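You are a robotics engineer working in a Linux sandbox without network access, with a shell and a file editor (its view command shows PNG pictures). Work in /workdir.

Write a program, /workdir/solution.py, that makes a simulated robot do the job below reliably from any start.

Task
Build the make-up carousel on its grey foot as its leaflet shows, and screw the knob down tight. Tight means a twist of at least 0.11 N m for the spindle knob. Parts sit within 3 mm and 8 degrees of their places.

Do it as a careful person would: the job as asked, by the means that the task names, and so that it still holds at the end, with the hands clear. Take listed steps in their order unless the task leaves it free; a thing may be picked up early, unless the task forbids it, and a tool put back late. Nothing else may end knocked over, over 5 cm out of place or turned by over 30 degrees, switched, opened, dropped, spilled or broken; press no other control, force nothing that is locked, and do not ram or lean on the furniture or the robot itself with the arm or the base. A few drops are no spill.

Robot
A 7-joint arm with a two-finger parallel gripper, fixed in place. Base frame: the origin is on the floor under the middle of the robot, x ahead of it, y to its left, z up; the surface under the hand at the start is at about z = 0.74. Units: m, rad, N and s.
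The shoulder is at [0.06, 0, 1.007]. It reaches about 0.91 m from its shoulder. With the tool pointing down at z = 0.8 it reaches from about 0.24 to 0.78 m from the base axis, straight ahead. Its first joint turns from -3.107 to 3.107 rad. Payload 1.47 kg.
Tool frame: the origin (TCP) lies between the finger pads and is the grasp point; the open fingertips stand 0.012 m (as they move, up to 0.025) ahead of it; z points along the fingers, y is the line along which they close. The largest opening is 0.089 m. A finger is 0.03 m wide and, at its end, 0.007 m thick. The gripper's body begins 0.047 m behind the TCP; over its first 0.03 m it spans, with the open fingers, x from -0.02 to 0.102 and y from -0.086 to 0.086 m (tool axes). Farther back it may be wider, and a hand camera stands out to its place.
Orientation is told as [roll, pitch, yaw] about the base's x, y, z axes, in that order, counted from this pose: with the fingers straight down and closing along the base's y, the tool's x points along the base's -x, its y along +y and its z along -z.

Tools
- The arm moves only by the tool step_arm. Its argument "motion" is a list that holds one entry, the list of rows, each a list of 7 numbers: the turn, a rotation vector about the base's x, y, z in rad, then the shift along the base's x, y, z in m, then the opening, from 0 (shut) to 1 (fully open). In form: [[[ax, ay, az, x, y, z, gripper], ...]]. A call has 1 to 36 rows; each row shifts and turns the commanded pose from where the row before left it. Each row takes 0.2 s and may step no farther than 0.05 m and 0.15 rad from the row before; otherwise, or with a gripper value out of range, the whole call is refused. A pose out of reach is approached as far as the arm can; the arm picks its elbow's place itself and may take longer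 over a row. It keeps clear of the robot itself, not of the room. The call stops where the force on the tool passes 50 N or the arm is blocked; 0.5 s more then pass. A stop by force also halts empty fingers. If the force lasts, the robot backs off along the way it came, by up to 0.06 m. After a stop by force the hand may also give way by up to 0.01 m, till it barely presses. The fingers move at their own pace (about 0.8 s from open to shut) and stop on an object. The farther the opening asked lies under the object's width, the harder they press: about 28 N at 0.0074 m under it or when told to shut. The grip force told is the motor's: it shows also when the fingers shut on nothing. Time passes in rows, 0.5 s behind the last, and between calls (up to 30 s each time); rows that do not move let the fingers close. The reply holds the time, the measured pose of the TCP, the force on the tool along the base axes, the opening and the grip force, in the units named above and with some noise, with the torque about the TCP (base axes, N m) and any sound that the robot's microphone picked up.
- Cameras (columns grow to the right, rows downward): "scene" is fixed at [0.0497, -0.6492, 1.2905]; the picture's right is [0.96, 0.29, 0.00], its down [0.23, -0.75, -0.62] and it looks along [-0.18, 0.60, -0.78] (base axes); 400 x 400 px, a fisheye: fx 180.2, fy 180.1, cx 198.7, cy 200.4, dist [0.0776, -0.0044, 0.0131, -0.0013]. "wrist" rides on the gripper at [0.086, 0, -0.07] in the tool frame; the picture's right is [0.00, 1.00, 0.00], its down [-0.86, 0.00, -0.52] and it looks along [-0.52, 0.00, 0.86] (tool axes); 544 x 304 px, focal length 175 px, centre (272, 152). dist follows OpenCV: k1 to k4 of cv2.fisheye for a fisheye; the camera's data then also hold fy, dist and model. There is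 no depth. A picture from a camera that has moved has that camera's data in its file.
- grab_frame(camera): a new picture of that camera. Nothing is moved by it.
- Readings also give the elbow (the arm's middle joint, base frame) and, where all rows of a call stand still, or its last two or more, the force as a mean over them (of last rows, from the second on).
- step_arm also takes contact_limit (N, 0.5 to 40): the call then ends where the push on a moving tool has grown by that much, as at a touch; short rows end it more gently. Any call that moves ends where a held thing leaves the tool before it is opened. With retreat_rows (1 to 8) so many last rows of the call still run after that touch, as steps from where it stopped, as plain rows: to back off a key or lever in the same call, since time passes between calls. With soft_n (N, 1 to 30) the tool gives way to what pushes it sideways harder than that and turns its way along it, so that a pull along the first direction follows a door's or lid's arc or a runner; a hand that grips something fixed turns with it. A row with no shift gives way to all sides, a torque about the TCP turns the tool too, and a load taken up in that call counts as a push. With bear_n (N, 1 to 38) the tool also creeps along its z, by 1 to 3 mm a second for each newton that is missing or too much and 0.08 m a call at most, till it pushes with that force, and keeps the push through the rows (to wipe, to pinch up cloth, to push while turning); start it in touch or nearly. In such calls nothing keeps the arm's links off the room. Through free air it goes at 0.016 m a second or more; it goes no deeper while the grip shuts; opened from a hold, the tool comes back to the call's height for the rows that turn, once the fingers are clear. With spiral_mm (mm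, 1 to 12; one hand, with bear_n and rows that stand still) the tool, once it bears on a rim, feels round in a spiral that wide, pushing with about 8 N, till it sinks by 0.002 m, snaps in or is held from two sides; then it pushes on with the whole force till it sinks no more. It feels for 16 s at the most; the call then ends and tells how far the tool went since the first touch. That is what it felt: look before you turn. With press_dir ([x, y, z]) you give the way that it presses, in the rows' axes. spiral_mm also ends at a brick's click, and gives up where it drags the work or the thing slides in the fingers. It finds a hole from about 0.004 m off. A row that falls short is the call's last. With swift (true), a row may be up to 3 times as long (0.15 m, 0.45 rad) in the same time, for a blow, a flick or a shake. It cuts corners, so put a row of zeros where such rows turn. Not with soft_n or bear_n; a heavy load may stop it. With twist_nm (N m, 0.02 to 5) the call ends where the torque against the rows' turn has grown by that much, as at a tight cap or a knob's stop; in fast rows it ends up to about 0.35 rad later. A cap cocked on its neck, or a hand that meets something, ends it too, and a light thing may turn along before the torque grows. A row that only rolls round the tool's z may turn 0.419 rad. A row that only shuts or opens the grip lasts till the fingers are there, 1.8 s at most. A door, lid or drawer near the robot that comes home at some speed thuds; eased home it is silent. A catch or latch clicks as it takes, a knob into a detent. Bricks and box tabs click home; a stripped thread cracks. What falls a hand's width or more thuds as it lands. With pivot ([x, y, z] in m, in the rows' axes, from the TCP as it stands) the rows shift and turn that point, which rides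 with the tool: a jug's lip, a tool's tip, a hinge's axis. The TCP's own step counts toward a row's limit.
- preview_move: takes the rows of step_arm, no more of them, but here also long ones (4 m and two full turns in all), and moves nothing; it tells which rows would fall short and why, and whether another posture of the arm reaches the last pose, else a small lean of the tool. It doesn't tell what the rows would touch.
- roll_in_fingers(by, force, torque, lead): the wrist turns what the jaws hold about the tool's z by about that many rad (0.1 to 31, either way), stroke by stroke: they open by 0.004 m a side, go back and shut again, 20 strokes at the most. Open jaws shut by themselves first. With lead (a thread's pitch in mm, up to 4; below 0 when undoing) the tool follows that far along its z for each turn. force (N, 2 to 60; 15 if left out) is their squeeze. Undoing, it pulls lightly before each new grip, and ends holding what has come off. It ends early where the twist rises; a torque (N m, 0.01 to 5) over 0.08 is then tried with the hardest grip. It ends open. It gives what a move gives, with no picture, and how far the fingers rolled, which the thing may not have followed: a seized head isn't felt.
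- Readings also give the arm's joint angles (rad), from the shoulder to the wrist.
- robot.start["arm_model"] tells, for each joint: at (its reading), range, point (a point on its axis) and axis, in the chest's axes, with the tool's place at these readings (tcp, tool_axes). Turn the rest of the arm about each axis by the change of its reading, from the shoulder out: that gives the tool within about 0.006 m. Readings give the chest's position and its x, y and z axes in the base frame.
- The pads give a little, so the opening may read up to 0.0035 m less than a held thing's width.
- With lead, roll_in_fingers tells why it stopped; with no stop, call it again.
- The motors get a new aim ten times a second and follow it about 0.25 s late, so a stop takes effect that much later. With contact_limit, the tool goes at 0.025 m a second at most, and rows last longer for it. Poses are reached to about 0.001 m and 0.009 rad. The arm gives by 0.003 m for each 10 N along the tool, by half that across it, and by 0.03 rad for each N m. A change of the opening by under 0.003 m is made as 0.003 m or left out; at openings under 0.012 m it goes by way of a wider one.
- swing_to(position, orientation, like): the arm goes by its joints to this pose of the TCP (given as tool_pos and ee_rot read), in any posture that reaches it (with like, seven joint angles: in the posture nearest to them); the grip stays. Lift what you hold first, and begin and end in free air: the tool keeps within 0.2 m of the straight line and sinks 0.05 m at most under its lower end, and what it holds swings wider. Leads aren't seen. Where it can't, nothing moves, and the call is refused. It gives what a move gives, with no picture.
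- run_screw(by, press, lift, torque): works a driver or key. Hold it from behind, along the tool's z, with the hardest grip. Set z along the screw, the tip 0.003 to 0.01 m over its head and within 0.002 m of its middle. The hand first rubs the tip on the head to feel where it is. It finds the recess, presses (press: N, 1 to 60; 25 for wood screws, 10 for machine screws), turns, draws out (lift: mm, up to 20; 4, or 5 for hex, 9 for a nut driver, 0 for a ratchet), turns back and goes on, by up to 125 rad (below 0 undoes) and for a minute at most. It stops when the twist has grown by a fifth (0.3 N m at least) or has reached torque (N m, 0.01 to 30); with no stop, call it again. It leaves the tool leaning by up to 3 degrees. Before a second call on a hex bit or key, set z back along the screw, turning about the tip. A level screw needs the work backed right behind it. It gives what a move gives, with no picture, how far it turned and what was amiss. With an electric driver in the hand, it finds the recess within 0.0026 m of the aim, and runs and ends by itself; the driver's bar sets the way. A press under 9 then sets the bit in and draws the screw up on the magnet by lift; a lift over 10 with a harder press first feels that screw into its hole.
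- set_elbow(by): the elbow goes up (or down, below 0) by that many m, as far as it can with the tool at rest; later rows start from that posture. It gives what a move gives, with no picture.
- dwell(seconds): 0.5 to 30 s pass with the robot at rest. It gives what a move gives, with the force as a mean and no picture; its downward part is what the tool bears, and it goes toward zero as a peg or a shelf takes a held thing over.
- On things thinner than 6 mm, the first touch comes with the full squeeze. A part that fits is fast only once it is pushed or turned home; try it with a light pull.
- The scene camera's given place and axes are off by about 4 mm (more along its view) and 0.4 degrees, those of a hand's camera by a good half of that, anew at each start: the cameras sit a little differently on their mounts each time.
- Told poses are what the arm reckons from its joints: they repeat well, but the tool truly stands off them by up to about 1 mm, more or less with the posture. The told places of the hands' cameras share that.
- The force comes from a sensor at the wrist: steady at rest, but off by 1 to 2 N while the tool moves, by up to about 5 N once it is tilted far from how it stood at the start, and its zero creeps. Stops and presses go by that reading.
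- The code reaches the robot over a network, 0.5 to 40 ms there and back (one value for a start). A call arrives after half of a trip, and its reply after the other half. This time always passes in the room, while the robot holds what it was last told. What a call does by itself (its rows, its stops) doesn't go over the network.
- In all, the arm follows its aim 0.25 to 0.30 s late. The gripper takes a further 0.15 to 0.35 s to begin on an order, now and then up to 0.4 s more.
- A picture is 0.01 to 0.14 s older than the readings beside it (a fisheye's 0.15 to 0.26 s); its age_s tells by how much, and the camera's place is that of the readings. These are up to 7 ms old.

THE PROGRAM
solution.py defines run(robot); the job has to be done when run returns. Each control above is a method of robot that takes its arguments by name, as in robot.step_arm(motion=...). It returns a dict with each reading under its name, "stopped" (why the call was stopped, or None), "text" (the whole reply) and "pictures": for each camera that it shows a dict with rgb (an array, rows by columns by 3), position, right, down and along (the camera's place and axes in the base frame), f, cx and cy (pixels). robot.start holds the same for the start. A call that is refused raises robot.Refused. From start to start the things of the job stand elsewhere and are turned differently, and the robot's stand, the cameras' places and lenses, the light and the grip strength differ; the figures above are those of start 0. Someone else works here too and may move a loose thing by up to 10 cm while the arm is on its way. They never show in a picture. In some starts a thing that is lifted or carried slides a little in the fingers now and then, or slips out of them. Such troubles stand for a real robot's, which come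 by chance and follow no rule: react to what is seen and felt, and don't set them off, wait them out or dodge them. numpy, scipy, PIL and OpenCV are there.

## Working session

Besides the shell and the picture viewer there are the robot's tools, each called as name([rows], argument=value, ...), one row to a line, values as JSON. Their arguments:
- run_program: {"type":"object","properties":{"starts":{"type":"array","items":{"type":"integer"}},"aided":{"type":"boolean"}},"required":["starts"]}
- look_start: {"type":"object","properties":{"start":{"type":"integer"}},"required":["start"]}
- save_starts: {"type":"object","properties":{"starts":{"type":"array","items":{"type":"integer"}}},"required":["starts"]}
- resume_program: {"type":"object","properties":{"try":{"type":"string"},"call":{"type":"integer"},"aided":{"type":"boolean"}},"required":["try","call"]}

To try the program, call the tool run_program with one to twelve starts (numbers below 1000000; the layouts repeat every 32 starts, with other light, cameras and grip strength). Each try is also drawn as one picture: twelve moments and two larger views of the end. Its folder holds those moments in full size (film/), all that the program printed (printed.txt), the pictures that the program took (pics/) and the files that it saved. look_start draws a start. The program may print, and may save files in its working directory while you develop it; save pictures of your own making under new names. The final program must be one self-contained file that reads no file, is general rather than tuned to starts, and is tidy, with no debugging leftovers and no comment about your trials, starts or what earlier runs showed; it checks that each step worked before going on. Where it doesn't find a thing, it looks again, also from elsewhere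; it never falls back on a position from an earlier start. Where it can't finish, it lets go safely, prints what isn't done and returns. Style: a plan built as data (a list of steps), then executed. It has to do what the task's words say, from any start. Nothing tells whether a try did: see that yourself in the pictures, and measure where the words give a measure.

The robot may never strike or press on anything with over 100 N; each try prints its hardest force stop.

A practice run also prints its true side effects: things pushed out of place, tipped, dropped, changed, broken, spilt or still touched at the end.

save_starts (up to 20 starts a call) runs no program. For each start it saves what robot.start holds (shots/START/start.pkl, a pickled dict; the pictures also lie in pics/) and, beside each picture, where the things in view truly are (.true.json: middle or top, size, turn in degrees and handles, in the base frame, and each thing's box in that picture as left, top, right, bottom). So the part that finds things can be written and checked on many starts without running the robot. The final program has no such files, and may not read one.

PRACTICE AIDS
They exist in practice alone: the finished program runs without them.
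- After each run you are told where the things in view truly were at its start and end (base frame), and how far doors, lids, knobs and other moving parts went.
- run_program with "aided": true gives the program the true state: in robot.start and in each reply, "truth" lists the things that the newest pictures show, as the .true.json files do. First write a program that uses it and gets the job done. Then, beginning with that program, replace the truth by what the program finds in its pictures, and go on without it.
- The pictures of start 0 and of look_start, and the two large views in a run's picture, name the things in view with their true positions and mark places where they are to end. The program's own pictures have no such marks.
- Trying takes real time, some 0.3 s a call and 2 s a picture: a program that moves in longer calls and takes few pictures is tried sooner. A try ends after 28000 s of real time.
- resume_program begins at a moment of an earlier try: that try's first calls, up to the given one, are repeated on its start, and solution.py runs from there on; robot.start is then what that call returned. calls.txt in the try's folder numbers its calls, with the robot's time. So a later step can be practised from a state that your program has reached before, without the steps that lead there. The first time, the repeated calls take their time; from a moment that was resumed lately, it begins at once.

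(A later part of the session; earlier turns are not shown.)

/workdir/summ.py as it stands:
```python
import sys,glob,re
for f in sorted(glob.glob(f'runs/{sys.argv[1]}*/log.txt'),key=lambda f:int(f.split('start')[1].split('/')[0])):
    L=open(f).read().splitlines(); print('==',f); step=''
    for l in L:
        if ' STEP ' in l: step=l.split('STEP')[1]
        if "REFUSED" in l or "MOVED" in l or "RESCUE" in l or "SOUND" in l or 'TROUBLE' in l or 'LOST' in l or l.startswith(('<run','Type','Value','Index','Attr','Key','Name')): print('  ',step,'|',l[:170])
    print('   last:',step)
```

run_program(starts=[1,3], aided=true)

```text
start 1: the program crashed; ended at 0 s after 1 calls; force stops 0; side effects: none; picture: runs/023_start1/film.png
truly, at the start (base frame, m): carousel foot middle [0.476, -0.125, 0.812], turned 177.0 degrees; turntable dish middle [0.329, 0.084, 0.752], turned -96.0 degrees; grooved column middle [0.332, -0.39, 0.785], turned 163.0 degrees; dish divider middle [0.515, -0.285, 0.775], turned -180.0 degrees; dish divider middle [0.515, -0.325, 0.775], turned -180.0 degrees; dish divider middle [0.515, -0.365, 0.775], turned -180.0 degrees; dish divider middle [0.515, -0.405, 0.775], turned -180.0 degrees; cup deck middle [0.538, 0.072, 0.748], turned -89.0 degrees; brush cup middle [0.325, -0.071, 0.762], turned 3.0 degrees; brush cup middle [0.342, -0.301, 0.762], turned -125.0 degrees; brush cup middle [0.42, -0.324, 0.762], turned 84.0 degrees; brush cup middle [0.285, -0.575, 0.762], turned 122.0 degrees; bearing ball middle [0.212, -0.342, 0.748], turned -31.0 degrees; bearing ball middle [0.313, -0.117, 0.748], turned 133.0 degrees; bearing ball middle [0.362, -0.134, 0.748], turned -63.0 degrees; bearing ball middle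 [0.423, -0.227, 0.748], turned -90.0 degrees
truly, at the end (base frame, m): carousel foot middle [0.476, -0.125, 0.812], turned 177.0 degrees; turntable dish middle [0.329, 0.084, 0.752], turned -96.0 degrees; grooved column middle [0.332, -0.39, 0.785], turned 163.0 degrees; dish divider middle [0.515, -0.285, 0.775], turned -180.0 degrees; dish divider middle [0.515, -0.325, 0.775], turned -180.0 degrees; dish divider middle [0.515, -0.365, 0.775], turned -180.0 degrees; dish divider middle [0.515, -0.405, 0.775], turned -180.0 degrees; cup deck middle [0.538, 0.072, 0.748], turned -89.0 degrees; brush cup middle [0.325, -0.071, 0.762], turned 3.0 degrees; brush cup middle [0.342, -0.301, 0.762], turned -125.0 degrees; brush cup middle [0.42, -0.324, 0.762], turned 84.0 degrees; brush cup middle [0.285, -0.575, 0.762], turned 122.0 degrees; bearing ball middle [0.212, -0.342, 0.748], turned -31.0 degrees; bearing ball middle [0.313, -0.117, 0.748], turned 133.0 degrees; bearing ball middle [0.362, -0.134, 0.748], turned -63.0 degrees; bearing ball middle [0.423, -0.227, 0.748], turned -90.0 degrees
.as_matrix() @ FINGERS_DOWN)
                                ~~~~~^^^^^^^^^^^^
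KeyError: 'tool_pos'

Traceback (most recent call last):
  File "solution.py", line 1461, in run
    pickle.dump(dict(shots=SHOTS, ground=B.ground, table=B.table, corner=B.grid and B.grid.corner), open("shots.pkl", "wb"))
                                         ^^^^^^^^
AttributeError: 'Builder' object has no attribute 'ground'

start 3: the program crashed; ended at 0 s after 1 calls; force stops 0; side effects: none; picture: runs/023_start3/film.png
truly, at the start (base frame, m): carousel foot middle [0.166, 0.51, 0.812], turned 162.0 degrees; turntable dish middle [-0.05, 0.376, 0.752], turned -10.0 degrees; grooved column middle [0.138, 0.366, 0.785], turned -105.0 degrees; dish divider middle [0.351, 0.583, 0.775], turned -103.0 degrees; dish divider middle [0.39, 0.575, 0.775], turned -103.0 degrees; dish divider middle [0.429, 0.566, 0.775], turned -103.0 degrees; dish divider middle [0.468, 0.557, 0.775], turned -103.0 degrees; cup deck middle [-0.038, 0.568, 0.748], turned 2.0 degrees; brush cup middle [0.107, 0.292, 0.762], turned -110.0 degrees; brush cup middle [0.619, 0.402, 0.762], turned -56.0 degrees; brush cup middle [0.271, 0.373, 0.762], turned -145.0 degrees; brush cup middle [0.577, 0.478, 0.762], turned 114.0 degrees; bearing ball middle [0.456, 0.365, 0.748], turned 161.0 degrees; bearing ball middle [0.294, 0.494, 0.748], turned -37.0 degrees; bearing ball middle [0.487, 0.416, 0.748], turned -83.0 degrees; bearing ball middle [0.301, 0.448, 0.748], turned 1.0 degrees
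truly, at the end (base frame, m): carousel foot middle [0.166, 0.51, 0.812], turned 162.0 degrees; turntable dish middle [-0.05, 0.376, 0.752], turned -10.0 degrees; grooved column middle [0.138, 0.366, 0.785], turned -105.0 degrees; dish divider middle [0.351, 0.583, 0.775], turned -103.0 degrees; dish divider middle [0.39, 0.575, 0.775], turned -103.0 degrees; dish divider middle [0.429, 0.566, 0.775], turned -103.0 degrees; dish divider middle [0.468, 0.557, 0.775], turned -103.0 degrees; cup deck middle [-0.038, 0.568, 0.748], turned 2.0 degrees; brush cup middle [0.107, 0.292, 0.762], turned -110.0 degrees; brush cup middle [0.619, 0.402, 0.762], turned -56.0 degrees; brush cup middle [0.271, 0.373, 0.762], turned -145.0 degrees; brush cup middle [0.577, 0.478, 0.762], turned 114.0 degrees; bearing ball middle [0.456, 0.365, 0.748], turned 161.0 degrees; bearing ball middle [0.294, 0.494, 0.748], turned -37.0 degrees; bearing ball middle [0.487, 0.416, 0.748], turned -83.0 degrees; bearing ball middle [0.301, 0.448, 0.748], turned 1.0 degrees
.as_matrix() @ FINGERS_DOWN)
                                ~~~~~^^^^^^^^^^^^
KeyError: 'tool_pos'

Traceback (most recent call last):
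  File "solution.py", line 1461, in run
    pickle.dump(dict(shots=SHOTS, ground=B.ground, table=B.table, corner=B.grid and B.grid.corner), open("shots.pkl", "wb"))
                                         ^^^^^^^^
AttributeError: 'Builder' object has no attribute 'ground'
```

```bash
cd /workdir; python3 summ.py 022 | grep -v "RESCUE ball"; grep elbow runs/022_start1/log.txt | head -20 | cut -c1-130
```

```text
grep: runs/022_start1/log.txt: No such file or directory
```

```bash
cd /workdir && ls && wc -l src/*.py && cat build.sh
```

```text
build.sh
data
dev.py
e0.pkl
exp
geo.py
geo2.py
lib0.py
pics
runs
shots
solution.py
src
src_v1
start0
summ.py
t1.py
t10.py
t11.py
t2.py
t3.py
t4.py
t5.py
t6.py
t7.py
t8.py
t9.py
v
  119 src/a_base.py
  122 src/b_arm.py
  166 src/c_shapes.py
  242 src/d_vision.py
  112 src/e_scene.py
   70 src/f_grasp.py
  529 src/g_build.py
  101 src/z_debug.py
 1461 total
#!/bin/bash
cd /workdir
cat src/[a-y]_*.py > solution.py
[ "$1" = final ] || cat src/z_debug.py >> solution.py
python -c "import solution"
```

```bash
cd /workdir && cat src/a_base.py src/b_arm.py src/c_shapes.py
```

```text
from dataclasses import dataclass
from functools import cached_property, lru_cache
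from typing import Callable, NamedTuple

import cv2
import numpy as np
from scipy import ndimage
from scipy.spatial.transform import Rotation

# Lengths are in millimetres and angles in radians, except in the calls to the robot.
TABLE = 740.0
SHOULDER = np.array([60.0, 0.0, 1007.0])
UP = np.array([0.0, 0.0, 1.0])
FINGERS_DOWN = np.diag([-1.0, 1.0, -1.0])
FULL_OPENING = 89.0


class Trouble(Exception):
    """A step did not go as planned."""


def wrap(angle, period=2 * np.pi):
    return (angle + period / 2) % period - period / 2


def unit(vector):
    return vector / np.linalg.norm(vector, axis=-1, keepdims=True)


def turn(vector):
    return Rotation.from_rotvec(vector).as_matrix()


def turn_vector(matrix):
    return Rotation.from_matrix(matrix).as_rotvec()


def spin(angle):
    c, s = np.cos(angle), np.sin(angle)
    return np.array([[c, -s, 0.0], [s, c, 0.0], [0.0, 0.0, 1.0]])


def toward(angle):
    return np.array([np.cos(angle), np.sin(angle), 0.0])


def bearing(vector):
    return float(np.arctan2(vector[1], vector[0]))


def apart(a, b):
    """Distance between two points, seen from above."""
    return float(np.hypot(a[0] - b[0], a[1] - b[1]))


def azimuth(point):
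    return bearing(np.asarray(point)[:2] - SHOULDER[:2])


def swing_between(a, b):
    """The rotation vector that takes the direction a onto b by the shortest way."""
    axis = np.cross(a, b)
    size = np.linalg.norm(axis)
    return axis * (np.arctan2(size, a @ b) / size if size > 1e-9 else 0.0)


class Pose:
    """A place p and axes R; poses are chained with @ and applied to points by calling them."""

    def __init__(self, p=(0, 0, 0), R=None):
        self.p = np.array(p, float)
        self.R = np.eye(3) if R is None else np.array(R, float)

    def __matmul__(self, other):
        return Pose(self.p + self.R @ other.p, self.R @ other.R)

    def __call__(self, points):
        return np.asarray(points, float) @ self.R.T + self.p

    def inverse(self):
        return Pose(-self.R.T @ self.p, self.R.T)

    def shifted(self, by):
        return Pose(self.p + by, self.R)

    def raised(self, by):
        return self.shifted(by * UP)

    def between(self, other, share):
        return Pose(self.p + share * (other.p - self.p), turn(share * turn_vector(other.R @ self.R.T)) @ self.R)

    def at_height(self, z):
        return Pose([self.p[0], self.p[1], z], self.R)

    @property
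    def yaw(self):
        return bearing(self.R[:, 0])

    @property
    def tilt(self):
        return float(np.arccos(np.clip(self.R[2, 2], -1, 1)))


def standing(place, yaw=0.0, z=TABLE):
    return Pose([place[0], place[1], z], spin(yaw))


def hand_axes(heading, pitch=0.0, roll=0.0):
    """Tool axes with the camera looking along heading; pitch swings the fingertips that way."""
    return spin(heading) @ turn([0, -pitch, 0]) @ turn([roll, 0, 0]) @ FINGERS_DOWN


def heading_and_lean(R):
    lean = swing_between(-UP, R[:, 2])
    return bearing(-(turn(-lean) @ R)[:, 0]), lean


def tool_pose(reply):
    return Pose(1000 * np.array(reply["tool_pos"]), Rotation.from_euler("xyz", reply["ee_rot"]).as_matrix() @ FINGERS_DOWN)


# ---------------------------------------------------------------- the arm

ROW_SHIFT, ROW_TURN, MOST_ROWS = 45.0, 0.14, 36
HAND_LENGTH, WRIST_OFFSET, ARM_REACH, ARM_FOLDED = 247.0, 76.0, 640.0, 100.0


def line(start, goal, stride=ROW_SHIFT):
    """Poses on the straight way from start to goal, one for each row."""
    angle = np.linalg.norm(turn_vector(goal.R @ start.R.T))
    count = int(max(1, np.ceil(np.linalg.norm(goal.p - start.p) / stride), np.ceil(angle / ROW_TURN)))
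    return [start.between(goal, (k + 1) / count) for k in range(count)]


def twist(pose):
    """The camera's heading against the arm's, from 0 to 2 pi; the last joint's range ends at both."""
    return (heading_and_lean(pose.R)[0] - azimuth(pose.p)) % (2 * np.pi)


def polar(radius, side, z, R):
    return Pose(SHOULDER * [1, 1, 0] + radius * toward(side) + z * UP, R)


def arc(start, goal, first_twist):
    """Poses on a way round the shoulder on which the last joint stays within its range."""
    first, last = [np.r_[apart(pose.p, SHOULDER), azimuth(pose.p), pose.p[2], angle, spin(-azimuth(pose.p)) @ heading_and_lean(pose.R)[1]]
                   for pose, angle in ((start, first_twist), (goal, twist(goal)))]
    poses = [start]
    count = int(1 + max(abs(last - first) / [40, 40 / max(first[0], last[0]), 40, 0.12, 0.12, 0.12, 0.12]))
    for k in range(count):
        radius, side, z, angle, *lean = first + (k + 1) / count * (last - first)
        poses += line(poses[-1], polar(radius, side, z, turn(spin(side) @ lean) @ hand_axes(side + angle)))
    return poses[1:]


def wrist_place(pose):
    along = pose.R[:, 2]
    back = pose.p - HAND_LENGTH * along
    outward = toward(azimuth(back))
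    return back - WRIST_OFFSET * unit(outward - (outward @ along) * along)


def spare_reach(pose):
    wrist = wrist_place(pose)
    outward = (wrist - SHOULDER) @ toward(azimuth(pose.p))
    return min(ARM_REACH - np.linalg.norm(wrist - SHOULDER), outward - ARM_FOLDED)


class Arm:
    """Moves the tool and keeps track of its commanded pose (aim) and its measured pose."""

    def __init__(self, robot):
        self.robot = robot
        self.note(robot.start)
        self.aim, self.jaws = self.pose, FULL_OPENING

    def note(self, reply):
        self.reply = reply
        self.pose = tool_pose(reply)
        self.force = np.array(reply.get("mean force", reply["wrist_force"]))
        self.opening = 1000 * reply["opening"]

    @property
    def twist(self):
        by_joint = np.pi - self.reply["joint angles"][6]
        return by_joint + wrap(twist(self.aim) - by_joint)

    def rows(self, poses):
        return [[[*map(float, turn_vector(b.R @ a.R.T)), *map(float, (b.p - a.p) / 1000), self.jaws / FULL_OPENING]
                 for a, b in zip([self.aim, *poses], poses)]]

    def follow(self, poses, **options):
        """Goes through the poses, one a row; tells whether the last one was reached."""
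        for first in range(0, len(poses), MOST_ROWS):
            part = poses[first:first + MOST_ROWS]
            self.note(self.robot.step_arm(motion=self.rows(part), **options))
            if "on the row's line" in self.reply["text"]:
                way = part[-1].p - self.aim.p
                self.aim = self.aim.between(part[-1], np.clip((self.pose.p - self.aim.p) @ way / max(way @ way, 1e-9), 0, 1))
                return False
            if self.reply["stopped"] or "out of reach" in self.reply["text"]:
                self.aim = self.pose
                return False
            self.aim = part[-1]
        return True

    def swing(self, goal):
        """Goes by the joints to the goal, with the elbow up; tells whether the robot agreed to."""
        like = [azimuth(wrist_place(goal)), 0.0, 0.0, 1.9, 0.0, 1.2, np.pi - twist(goal)]
        angles = Rotation.from_matrix(goal.R @ FINGERS_DOWN).as_euler("xyz")
        try:
            self.note(self.robot.swing_to(position=(goal.p / 1000).tolist(), orientation=angles.tolist(), like=list(map(float, like))))
        except self.robot.Refused:
            return False
        self.aim = self.pose
        return not self.reply["stopped"]

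    def straighten(self):
        """Brings the elbow back up where it has drifted aside; for free air only."""
        if abs(self.reply["joint angles"][2]) > 0.45:
            self.swing(self.aim)

    def go(self, poses):
        """A move through free air; what the arm then reads corrects the aim a little."""
        if not self.follow(poses + poses[-1:] * 2):
            raise Trouble(self.reply["stopped"] or "a pose was out of reach")
        self.aim = self.aim.between(self.pose, 0.4)

    def go_straight(self, goal, stride=ROW_SHIFT):
        self.go(line(self.aim, goal, stride))

    def feel(self, goal, limit, stride=2.0):
        """A slow, straight move that ends at a touch; tells whether the goal was reached."""
        return self.follow(line(self.aim, goal, stride), contact_limit=limit)

    def rest(self):
        self.follow([self.aim] * 3)

    def set_jaws(self, opening):
        self.jaws = float(opening)
        self.rest()


# ---------------------------------------------------------------- the shapes of the parts and of the hand

def ring(radius, z, middle=(0, 0)):
    count = int(np.clip(2.2 * radius, 16, 120))
    angles = np.arange(count) * 2 * np.pi / count
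    c, s, zero = np.cos(angles), np.sin(angles), np.zeros(count)
    return np.c_[middle[0] + radius * c, middle[1] + radius * s, zero + z, -s, c, zero]


def stroke(a, b):
    a, b = np.array(a, float), np.array(b, float)
    length = np.linalg.norm(b - a)
    steps = np.linspace(1.5, length - 1.5, int(max(3, length / 2.5)))[:, None]
    return np.c_[a + steps * unit(b - a), np.tile(unit(b - a), (len(steps), 1))]


def repeated(count, edges, first=0.0):
    spins = [spin(first + k * 2 * np.pi / count) for k in range(count)]
    return [np.c_[edge[:, :3] @ R.T, edge[:, 3:] @ R.T] for R in spins for edge in edges]


def tube(points, inner, outer, low, high):
    radius = np.hypot(points[..., 0], points[..., 1])
    return (radius >= inner) & (radius < outer) & (points[..., 2] > low) & (points[..., 2] < high)


def folded(points, count, first=0.0):
    """Points turned into the sector about +x of a shape with count equal sectors."""
    angle = wrap(np.arctan2(points[..., 1], points[..., 0]) - first, 2 * np.pi / count)
    radius = np.hypot(points[..., 0], points[..., 1])
    return np.stack([radius * np.cos(angle), radius * np.sin(angle), points[..., 2]], -1)


class Shape:
    """A part's solid, its sharp edges (point and tangent) and its round walls (radius, low, high)."""

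    def __init__(self, name, material, radius, height, order, solid, edges, walls=()):
        self.name, self.material, self.radius, self.height = name, material, radius, height
        self.order, self.solid, self.walls = order, solid, walls
        self.edges = np.vstack(edges) if edges else np.zeros((0, 6))
        span = np.arange(-radius + 0.5, radius, 2.0)
        lattice = np.stack(np.meshgrid(span, span, np.arange(0.5, height, 2.0)), -1)
        filled = solid(lattice)
        self.cloud = lattice[filled & ~ndimage.binary_erosion(filled)]

    def outline(self, eye):
        """All edges that may show from the point eye, in the shape's axes."""
        edges = [self.edges]
        for radius, low, high in self.walls:
            spread = np.arccos(min(1.0, radius / max(np.hypot(eye[0], eye[1]), 1e-6)))
            for side in (bearing(eye) - spread, bearing(eye) + spread):
                edges.append(stroke(radius * toward(side) + low * UP, radius * toward(side) + high * UP))
        return np.vstack(edges)


class Sphere(Shape):
    def outline(self, eye):
        middle = self.radius * UP
        R = turn(swing_between(UP, unit(eye - middle)))
        circle = ring(self.radius, 0.0)
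        return np.c_[circle[:, :3] @ R.T + middle, circle[:, 3:] @ R.T]


@dataclass(eq=False)
class Thing:
    shape: Shape
    pose: Pose

    def carried_by(self, pose):
        return Thing(self.shape, pose @ self.pose)

    @property
    def middle(self):
        return self.pose(self.shape.height / 2 * UP)


def inside(shape, points):
    near = (np.abs(points[..., :2]).max(-1) < shape.radius) & (points[..., 2] > 0) & (points[..., 2] < shape.height)
    near[near] = shape.solid(points[near])
    return near


PLATE, SEAT_TOP, SEAT_CIRCLE, SPINDLE_STEP, SPINDLE_TOP = 12.0, 20.0, 48.0, 134.0, 144.0
DISH_FLOOR, COLUMN_SHOULDER, GROOVE_ROOT, DECK_FLOOR, HOLE_CIRCLE, CUP_STEP = 4.0, 85.4, 9.0, 4.5, 44.0, 20.0
DIVIDER_OUTLINE = np.array([(-36, 0), (36, 0), (36, 33), (21.5, 52.5), (4, 60), (-36, 60)], float)

FOOT = Shape(
    "foot", "pale", 70.0, SPINDLE_TOP, 6,
    lambda P: (tube(P, 0, 70, 0, PLATE) | tube(P, 0, 5, 0, SPINDLE_STEP) | tube(P, 0, 4, 0, SPINDLE_TOP)
               | tube(folded(P, 6) - [SEAT_CIRCLE, 0, 0], 9, 11.5, 0, SEAT_TOP)),
    [ring(70, PLATE - 2), ring(70, 0)] + repeated(6, [ring(r, SEAT_TOP, (SEAT_CIRCLE, 0)) for r in (9, 11.5)]),
    [(5, PLATE, SPINDLE_STEP), (4, SPINDLE_STEP, SPINDLE_TOP)])
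BALL = Sphere("ball", "steel", 8.0, 16.0, 0, lambda P: np.linalg.norm(P - 8 * UP, axis=-1) < 8, [])
DISH = Shape(
    "dish", "green", 85.0, 24.0, 0,
    lambda P: tube(P, 5.3, 85, 0, DISH_FLOOR) | tube(P, 82, 85, 0, 24),
    [ring(85, 24), ring(82, 24), ring(82, DISH_FLOOR), ring(85, 0), ring(5.3, DISH_FLOOR), ring(5.3, 0)])
COLUMN = Shape(
    "column", "pale", 20.0, 91.0, 4,
    lambda P: ((tube(P, 5.3, 20, 0, COLUMN_SHOULDER) & ((np.abs(P[..., :2]).min(-1) > 2.2) | tube(P, 0, GROOVE_ROOT, 0, 91)))
               | (tube(P, 5.3, 20, 0, 91) & (np.abs(P[..., :2]).max(-1) < 8.5))),
    [edge[np.abs(edge[:, :2]).min(1) > 3.5] for edge in (ring(20, COLUMN_SHOULDER), ring(20, 0))] + [ring(5.3, 91)]
    + repeated(4, [stroke((8.5, -8.5, 91), (8.5, 8.5, 91))]
               + [stroke((GROOVE_ROOT, y, COLUMN_SHOULDER), (20, y, COLUMN_SHOULDER)) for y in (-2.2, 2.2)]
               + [stroke((19.9, y, 0), (19.9, y, COLUMN_SHOULDER)) for y in (-2.2, 2.2)]),
    [(20, 0, COLUMN_SHOULDER)])
DIVIDER = Shape(
    "divider", "pale", 36.0, 60.0, 1,
    lambda P: ((np.abs(P[..., 0]) < 36) & (np.abs(P[..., 1]) < 2) & (P[..., 2] > 0)
               & (P[..., 2] < np.interp(P[..., 0], *DIVIDER_OUTLINE[:1:-1].T))),
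    [stroke((a[0], y, a[1]), (b[0], y, b[1])) for a, b in zip(DIVIDER_OUTLINE, np.roll(DIVIDER_OUTLINE, -1, 0)) for y in (-2, 2)]
    + [stroke((x, -2.5, z), (x, 2.5, z)) for x, z in DIVIDER_OUTLINE])
DECK = Shape(
    "deck", "green", 70.0, 16.0, 4,
    lambda P: (tube(P, 66.7, 69.8, 0, 16)
               | (tube(P, 0, 69.8, 0, DECK_FLOOR) & (np.abs(P[..., :2]).max(-1) > 8.8)
                  & ~tube(folded(P, 4, np.pi / 4) - [HOLE_CIRCLE, 0, 0], 0, 17, 0, 16))),
    [ring(69.8, 16), ring(66.7, 16), ring(66.7, DECK_FLOOR), ring(69.8, 0)]
    + repeated(4, [ring(17, z, (HOLE_CIRCLE, 0)) for z in (0, DECK_FLOOR)], np.pi / 4)
    + repeated(4, [stroke((8.8, -8.8, z), (8.8, 8.8, z)) for z in (0, DECK_FLOOR)]))
COLLAR = Shape(
    "collar", "black", 14.0, 10.0, 0, lambda P: tube(P, 5.5, 14, 0, 10),
    [ring(14, 10), ring(14, 0), ring(5.5, 10)], [(14, 0, 10)])
KNOB = Shape(
    "knob", "brass", 15.0, 27.0, 0,
    lambda P: tube(P, 0, 8, 0, 10) | tube(P, 0, np.minimum(14.8, 39 - P[..., 2]), 10, 27),
    [ring(12, 27), ring(14.8, 24), ring(14.8, 10), ring(8, 0)], [(14.8, 10, 24), (8, 0, 10)])
CUP = Shape(
    "cup", "pink", 19.2, 45.0, 0,
    lambda P: tube(P, 0, 16.5, 0, 3) | tube(P, 14, 16.5, 0, CUP_STEP + 2) | tube(P, 16.5, 19.2, CUP_STEP, 45),
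    [ring(19.2, 45), ring(16.6, 45), ring(19.2, CUP_STEP), ring(16.5, 0)], [(19.2, CUP_STEP, 45), (16.5, 0, CUP_STEP)])
FINGERS = Shape(  # wide open, counted from 20 mm behind the TCP
    "fingers", "black", 60.0, 32.0, 0,
    lambda P: (np.abs(P[..., 0] - 0.6) < 14.4) & (np.abs(np.abs(P[..., 1]) - 48.2) < 3.8) & (P[..., 2] < 30.9),
    [stroke(np.multiply(a, (1, side, 1)), np.multiply(b, (1, side, 1))) for side in (-1, 1) for a, b in (
        ((15, 45.5, 31), (15, 52, 31)), ((11, 44.4, 30.7), (-12, 44.4, 30.7)), ((-13.8, 44.4, 30), (-13.8, 44.4, 10)), ((15, 52, 30), (15, 52, 14)))])


def fingertip(opening):
    """How far the fingertips stand ahead of the TCP; they swing on links 55 mm long."""
    return np.sqrt(55.0 ** 2 - (opening / 2 - 9) ** 2) - 30.0


def hand_blocks(opening):
    """The hand as blocks in the tool's axes, each between two rectangles (x0, x1, y0, y1, z)."""
    pad, tip = opening / 2, fingertip(opening)
    knuckle = 58 + 0.32 * opening
    finger = [(-15, 15, pad, pad + 7, tip), (-15, 15, pad, pad + 9, tip - 28), (-16, 16, pad + 1, pad + 16, tip - 42),
              (-18, 18, pad + 2, pad + 33, tip - 56), (-18, 18, pad, knuckle, tip - 65), (-20, 20, 10, knuckle, -80)]
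    mirrored = [(x0, x1, -y1, -y0, z) for x0, x1, y0, y1, z in finger]
    body = [(-20, 20, -30, 30, -46), (-28, 28, -56, 56, -76), (-28, 28, -56, 56, -102), (-42, 42, -52, 52, -112), (-48, 48, -48, 48, -290)]
    plug = [(-58, -20, -22, 22, -78), (-58, -20, -22, 22, -130)]
    camera = [(84, 102, -22, 22, -62), (68, 110, -22, 22, -76), (68, 110, -22, 22, -104), (30, 110, -22, 22, -112), (30, 110, -22, 22, -130)]
    return [pair for chain in (finger, mirrored, body, plug, camera) for pair in zip(chain, chain[1:])]


def block_points(block, spacing):
    """Points on the faces of a block; its corners alone where the spacing is wide."""
    a, b = np.array(block, float)
    sizes = np.array([max(a[1] - a[0], b[1] - b[0]), max(a[3] - a[2], b[3] - b[2]), abs(a[4] - b[4])])
    steps = np.stack(np.meshgrid(*[np.linspace(0, 1, int(np.ceil(size / spacing)) + 1) for size in sizes]), -1).reshape(-1, 3)
    u, v, w = steps[((steps == 0) | (steps == 1)).any(1)].T
    x0, x1, y0, y1, z = (a + w[:, None] * (b - a)).T
    return np.c_[x0 + u * (x1 - x0), y0 + v * (y1 - y0), z]
```

```bash
cd /workdir && cat src/d_vision.py
```

```text
# ---------------------------------------------------------------- pictures, and fitting shapes to their edges

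def camera_pose(picture):
    axes = np.c_[picture["right"], picture["down"], picture["along"]]
    return Pose(1000 * np.array(picture["position"]), Rotation.from_matrix(axes).as_matrix())


def tones(rgb):
    """Red and blue against green, and brightness, as logarithms: shade changes the last alone."""
    red, green, blue = np.moveaxis(np.log(np.asarray(rgb, np.float32) + 8), -1, 0)
    return np.stack([red - green, blue - green, green], -1)


def step(value, low, high):
    return np.clip((value - low) / (high - low), 0, 1)


class Camera:
    """What is learnt about the hand's camera: its true seat on the mount and the table's colour in it."""

    def __init__(self, reply):
        self.mount = tool_pose(reply).inverse() @ camera_pose(reply["pictures"]["wrist"])
        self.seat = Pose()
        self.wood_samples = []
        self.wood = np.array([0.2, -0.33, 5.1], np.float32)

    def learn_wood(self, rgb):
        seen = tones(rgb[:170:3, ::3]).reshape(-1, 3)
        red, blue, light = seen.T
        self.wood_samples.append(seen[(red > 0) & (red < 0.36) & (blue < -0.15) & (blue > -0.55) & (light > 4.7)])
        samples = np.vstack(self.wood_samples)
        if len(samples) > 300:
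            self.wood = np.median(samples, 0)


class View:
    """One picture of the hand's camera."""

    def __init__(self, reply, camera):
        picture = reply["pictures"]["wrist"]
        self.camera, self.opening, self.rgb = camera, 1000 * reply["opening"], np.asarray(picture["rgb"])
        self.focal, self.centre = picture["f"], np.array([picture["cx"], picture["cy"]]) - 0.5
        self.tool = Pose(tool_pose(reply).p, camera_pose(picture).R @ camera.mount.R.T)
        smooth = cv2.GaussianBlur(self.rgb.astype(np.float32), (0, 0), 0.6)
        self.signal = smooth @ np.float32([[0.3, 1.2, 0], [0.5, -1.2, -1.2], [0.2, 0, 1.2]]) / float(np.exp(camera.wood[2]))
        self.clear = self.past_the_hand()

    @property
    def pose(self):
        return self.tool @ self.camera.mount @ self.camera.seat

    def past_the_hand(self):
        mask = np.zeros(self.rgb.shape[:2], np.uint8)
        for block in hand_blocks(self.opening)[:10]:
            corners = self.project(self.tool(block_points(block, 1e3)))[0]
            cv2.fillConvexPoly(mask, cv2.convexHull(np.round(corners).astype(np.int32)), 1)
        mask[int(0.9 * len(mask)):] = 1
        return 1 - cv2.dilate(mask, np.ones((3, 3), np.uint8), borderType=cv2.BORDER_CONSTANT, borderValue=1)

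    def project(self, points):
        local = self.pose.inverse()(points)
        depth = np.maximum(local[..., 2], 1.0)
        return local[..., :2] / depth[..., None] * self.focal + self.centre, depth

    def rays(self, pixels):
        return unit(np.c_[(pixels - self.centre) / self.focal, np.ones(len(pixels))] @ self.pose.R.T)

    def pick(self, image, pixels, mode=cv2.INTER_LINEAR):
        """The image's values at rows of pixels; zero outside of it."""
        pixels = np.clip(pixels, -9, 9999).astype(np.float32)
        values = cv2.remap(image, pixels.reshape(-1, pixels.shape[-2], 2), None, mode)
        return values.reshape(pixels.shape[:-1] + image.shape[2:])

    def shows(self, pixels):
        return self.pick(self.clear, pixels, cv2.INTER_NEAREST) > 0

    @cached_property
    def colours(self):
        """For each pixel, how much it looks like each of the materials on the table."""
        smooth = cv2.GaussianBlur(self.rgb.astype(np.float32), (0, 0), 0.8)
        red, blue, light = np.moveaxis(tones(smooth) - self.camera.wood, -1, 0)
        warm = red + 0.45 * np.maximum(blue, -0.05)
        warm = np.where(smooth[..., 0] > 243, np.maximum(warm, 0), warm)
        lit = step(light, -1.9, -1.5)
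        neutral = step(-np.abs(warm + 0.07), -0.17, -0.12)
        green, pink = step(-red - 0.75 * np.maximum(blue, 0), 0.08, 0.28), step(warm, 0.12, 0.22) * step(blue, 0.0, 0.1)
        pale = step(blue, 0.03, 0.13) * step(-blue, -0.52, -0.44) * step(red + 0.75 * blue, -0.4, -0.2) * (1 - pink)
        self.own = {
            "green": green, "pink": pink, "pale": pale,
            "black": np.maximum(pale * step(-light, 0.25, 0.55), step(-light, 1.1, 1.5)),
            "brass": np.maximum(step(-blue, 0.12, 0.26), step(smooth[..., 1], 225, 245) * step(light, 0.2, 0.3)),
            "steel": np.maximum(pale, 0.7 * step(-light, 0.3, 0.7)),
        }
        return {
            "wood": step(-np.abs(warm), -0.11, -0.07) * step(-blue, -0.17, -0.11) * step(blue, -0.33, -0.25) * step(light, -1.2, -0.9),
            "brown": step(warm, 0.0, 0.05) * step(-blue, -0.28, -0.2) * step(blue, -0.1, -0.02) * step(-light, 0.2, 0.4) * lit,
            "green": step(-red, 0.33, 0.45) * step(-blue, -0.36, -0.28) * lit,
            "pink": step(warm, 0.1, 0.2) * step(blue, 0.18, 0.28),
            "grey": step(blue, 0.14, 0.24) * step(-blue, -0.52, -0.44) * neutral * lit,
            "white": step(blue, 0.1, 0.2) * neutral * step(light, -0.15, 0.12),
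            "black": step(blue, 0.04, 0.14) * step(-warm, -0.15, -0.08) * step(-light, 0.25, 0.55),
            "brass": np.maximum(step(-blue, 0.14, 0.3) * lit, step(smooth[..., 1], 225, 245) * step(light, 0.2, 0.3)),
            "steel": 5 * np.clip(0.6 * blue - red, -0.1, 0.22),
        }


def depths(eye, rays, thing):
    """How far each ray from the eye goes till it meets the thing."""
    shape, back = thing.shape, thing.pose.inverse()
    origin, rays, size = back(eye), rays @ back.R.T, np.hypot(shape.radius, shape.height / 2)
    offset = shape.height / 2 * UP - origin
    middle = rays @ offset
    near = offset @ offset - middle ** 2 < size ** 2
    steps = middle[near, None] + np.arange(-size, size, 1.5)
    hits = inside(shape, origin + steps[..., None] * rays[near, None]) & (steps > 0)
    result = np.full(len(rays), np.inf)
    result[near] = np.where(hits, steps, np.inf).min(1)
    return result


class Trace:
    """The edges of a thing that a view shows, and on which of their sides its material should be seen."""
    SIDE = 1.5  # pixels

    def __init__(self, view, thing, others, most=400):
        self.view, eye = view, view.pose.p
        view.colours
        self.material = view.own[thing.shape.material]
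        edges = thing.shape.outline(thing.pose.inverse()(eye))
        if thing.shape is not FINGERS:
            edges = edges[view.shows(view.project(thing.pose(edges[:, :3]))[0])][::1 + len(edges) // (2 * most)]
        self.points, self.tangents = thing.pose(edges[:, :3]), edges[:, 3:] @ thing.pose.R.T
        pixels, normals = self.in_picture(Pose())[1:]
        things = [thing] + [other for other in others if other is not thing]
        rays = view.rays(np.vstack([pixels + side * self.SIDE * normals for side in (0, -1, 1)]))
        met = np.array([depths(eye, rays, other) for other in things]).reshape(len(things), 3, -1)
        alike = np.array([other.shape.material == thing.shape.material for other in things])
        keep = met[:, 0].min(0) > np.linalg.norm(self.points - eye, axis=1) - 1.5
        self.sides = (alike[met[:, 1:].argmin(0)] & np.isfinite(met[:, 1:].min(0)))[:, keep]
        self.points, self.tangents = self.points[keep], self.tangents[keep]

    def __len__(self):
        return len(self.points)

    def in_picture(self, move):
        """The points after a move, their pixels and the edges' normals there."""
        points = move(self.points)
        pixels = self.view.project(points)[0]
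        along = unit(self.view.project(points + 0.1 * self.tangents @ move.R.T)[0] - pixels + 1e-12)
        return points, pixels, np.c_[-along[:, 1], along[:, 0]]

    def agreement(self, pixels, normals):
        """How well the material lies on the right sides of edges at these pixels (any number for each point, points last)."""
        seen = [self.view.pick(self.material, pixels + side * self.SIDE * normals) for side in (-1, 1)]
        first, second = [0.2 + 0.8 * np.where(expected, share, 1 - share) for expected, share in zip(self.sides, seen)]
        return first * second

    def merits(self, shifts):
        """For each shift of the thing, the summed clearness of its edges."""
        view, (points, _, normals) = self.view, self.in_picture(Pose())
        pixels = view.project(points + shifts[:, None])[0]
        change = np.linalg.norm(view.pick(view.signal, pixels + 0.6 * normals) - view.pick(view.signal, pixels - 0.6 * normals), axis=-1)
        return ((0.1 + np.sqrt(np.minimum(change, 0.3))) * self.agreement(pixels, normals) * view.shows(pixels)).sum(1)

    def match(self, move, reach):
        """For each point: how far off the picture's edge is (pixels), how clear it is, and how the pixel moves with the point."""
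        view, (points, pixels, normals) = self.view, self.in_picture(move)
        offsets = np.arange(-reach - 1, reach + 1.01, 0.25)
        across = pixels + offsets[:, None, None] * normals
        profile = view.pick(view.signal, across, cv2.INTER_CUBIC)
        contrast = np.linalg.norm(profile[4:] - profile[:-4], axis=-1)
        before, here, after, offsets = contrast[:-2], contrast[1:-1], contrast[2:], offsets[3:-3]
        agreement = self.agreement(across[3:-3], normals)
        merit = (here > before) * (here >= after) * np.sqrt(here) * agreement * np.exp(-(offsets[:, None] / reach) ** 2)
        best = (merit.argmax(0), np.arange(len(points)))
        error = offsets[best[0]] + 0.125 * (before - after)[best] / np.minimum((before - 2 * here + after)[best], -1e-9)
        weight = here[best] ** 2 / (here[best] ** 2 + 0.07 ** 2) * agreement[best] * (merit[best] > 0)
        slope = np.c_[normals * view.focal, -(normals * (pixels - view.centre)).sum(1)] / view.project(points)[1][:, None]
        return points, np.where(weight > 0, error, 0.0), weight, slope @ view.pose.R.T


def traces(views, things, others, most=400):
    every = [Trace(view, thing, [*things, *others], most) for view in views for thing in things]
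    return [trace for trace in every if len(trace)]


def search(views, things, span, turns=(np.zeros(3),), others=(), axes=np.eye(3)):
    """The move (a shift within span along the first two axes, and one of the turns) after which the things' edges show best."""
    pivot = things[0].pose.p
    spacing = max(0.6, 0.7 * min(view.project(pivot[None])[1][0] / view.focal for view in views))
    steps = np.arange(-np.ceil(span / spacing), np.ceil(span / spacing) + 1) * spacing
    shifts = np.array([(x, y, 0) for x in steps for y in steps if np.hypot(x, y) <= span + spacing / 2]) @ axes.T
    best = (-1.0, Pose())
    for vector in turns:
        move = Pose(pivot, turn(vector)) @ Pose(-pivot)
        found = traces(views, [thing.carried_by(move) for thing in things], others, 150)
        merits = sum((trace.merits(shifts) for trace in found), np.zeros(len(shifts))) / (5 + sum(map(len, found)))
        if merits.max() > best[0]:
            best = (merits.max(), move.shifted(shifts[merits.argmax()]))
    return best[1]


LEVEL = (5, 5, 1e-3, 1e-5, 1e-5, 0.2)
REACHES = (3, 2.5, 2, 1.5, 1.5, 1.2, 1.2)


def fit(views, bodies, slack=LEVEL, others=(), reaches=REACHES, frame=None, camera_slack=None):
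    """Moves the bodies (each a list of things) onto their edges in the views.

    slack is the expected error of each pose: a shift and a turn in the axes of frame, about its origin.
    With camera_slack the camera moves on its mount too, and the wide open fingers count as well.
    Gives each body's move and the share of its edges that the pictures confirm.
    """
    camera, moves = views[0].camera, [Pose() for _ in bodies]
    stiffness = 1 / np.r_[np.tile(slack, len(bodies)), camera_slack or (1e-6,) * 6] ** 2
    frames = [frame or Pose(things[0].pose.p) for things in bodies]
    fingers = [Trace(view, Thing(FINGERS, view.tool @ Pose(-20 * UP)), ()) for view in views if camera_slack]
    moved = np.zeros(len(stiffness))
    for number, reach in enumerate(reaches):
        if number in (0, len(reaches) // 2):
            found = [(k, move.inverse(), trace) for k, move in enumerate(moves)
                     for trace in traces(views, [thing.carried_by(move) for thing in bodies[k]], others)]
        matrix, vector, support = np.diag(stiffness), -stiffness * moved, np.zeros((len(bodies), 2))
        for k, back, trace in found + [(None, None, trace) for trace in fingers]:
            (points, error, weight, slope), eye = trace.match(Pose() if k is None else moves[k] @ back, reach), trace.view.pose
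            rows = np.zeros((len(error), len(moved)))
            rows[:, -6:] = -np.c_[slope @ eye.R, np.cross(points - eye.p, slope) @ eye.R]
            if k is not None:
                rows[:, 6 * k:6 * k + 6] = np.c_[slope @ frames[k].R, np.cross(points - frames[k].p, slope) @ frames[k].R]
                support[k] += (weight * (np.abs(error) < 0.8)).sum(), len(error)
            weight = weight / (1 + (3 * error / reach) ** 2) ** 2 / (0.2 if k is None else 0.6) ** 2
            matrix += rows.T @ (rows * weight[:, None])
            vector += rows.T @ (weight * error)
        change = np.linalg.solve(matrix, vector)
        moved += change
        nudges = [Pose(part[:3], turn(part[3:])) for part in change.reshape(-1, 6)]
        moves = [about @ nudge @ about.inverse() @ move for about, nudge, move in zip(frames, nudges, moves)]
        if camera_slack:
            camera.seat = camera.seat @ nudges[-1]
    return moves, support[:, 0] / np.maximum(support[:, 1], 12)
```

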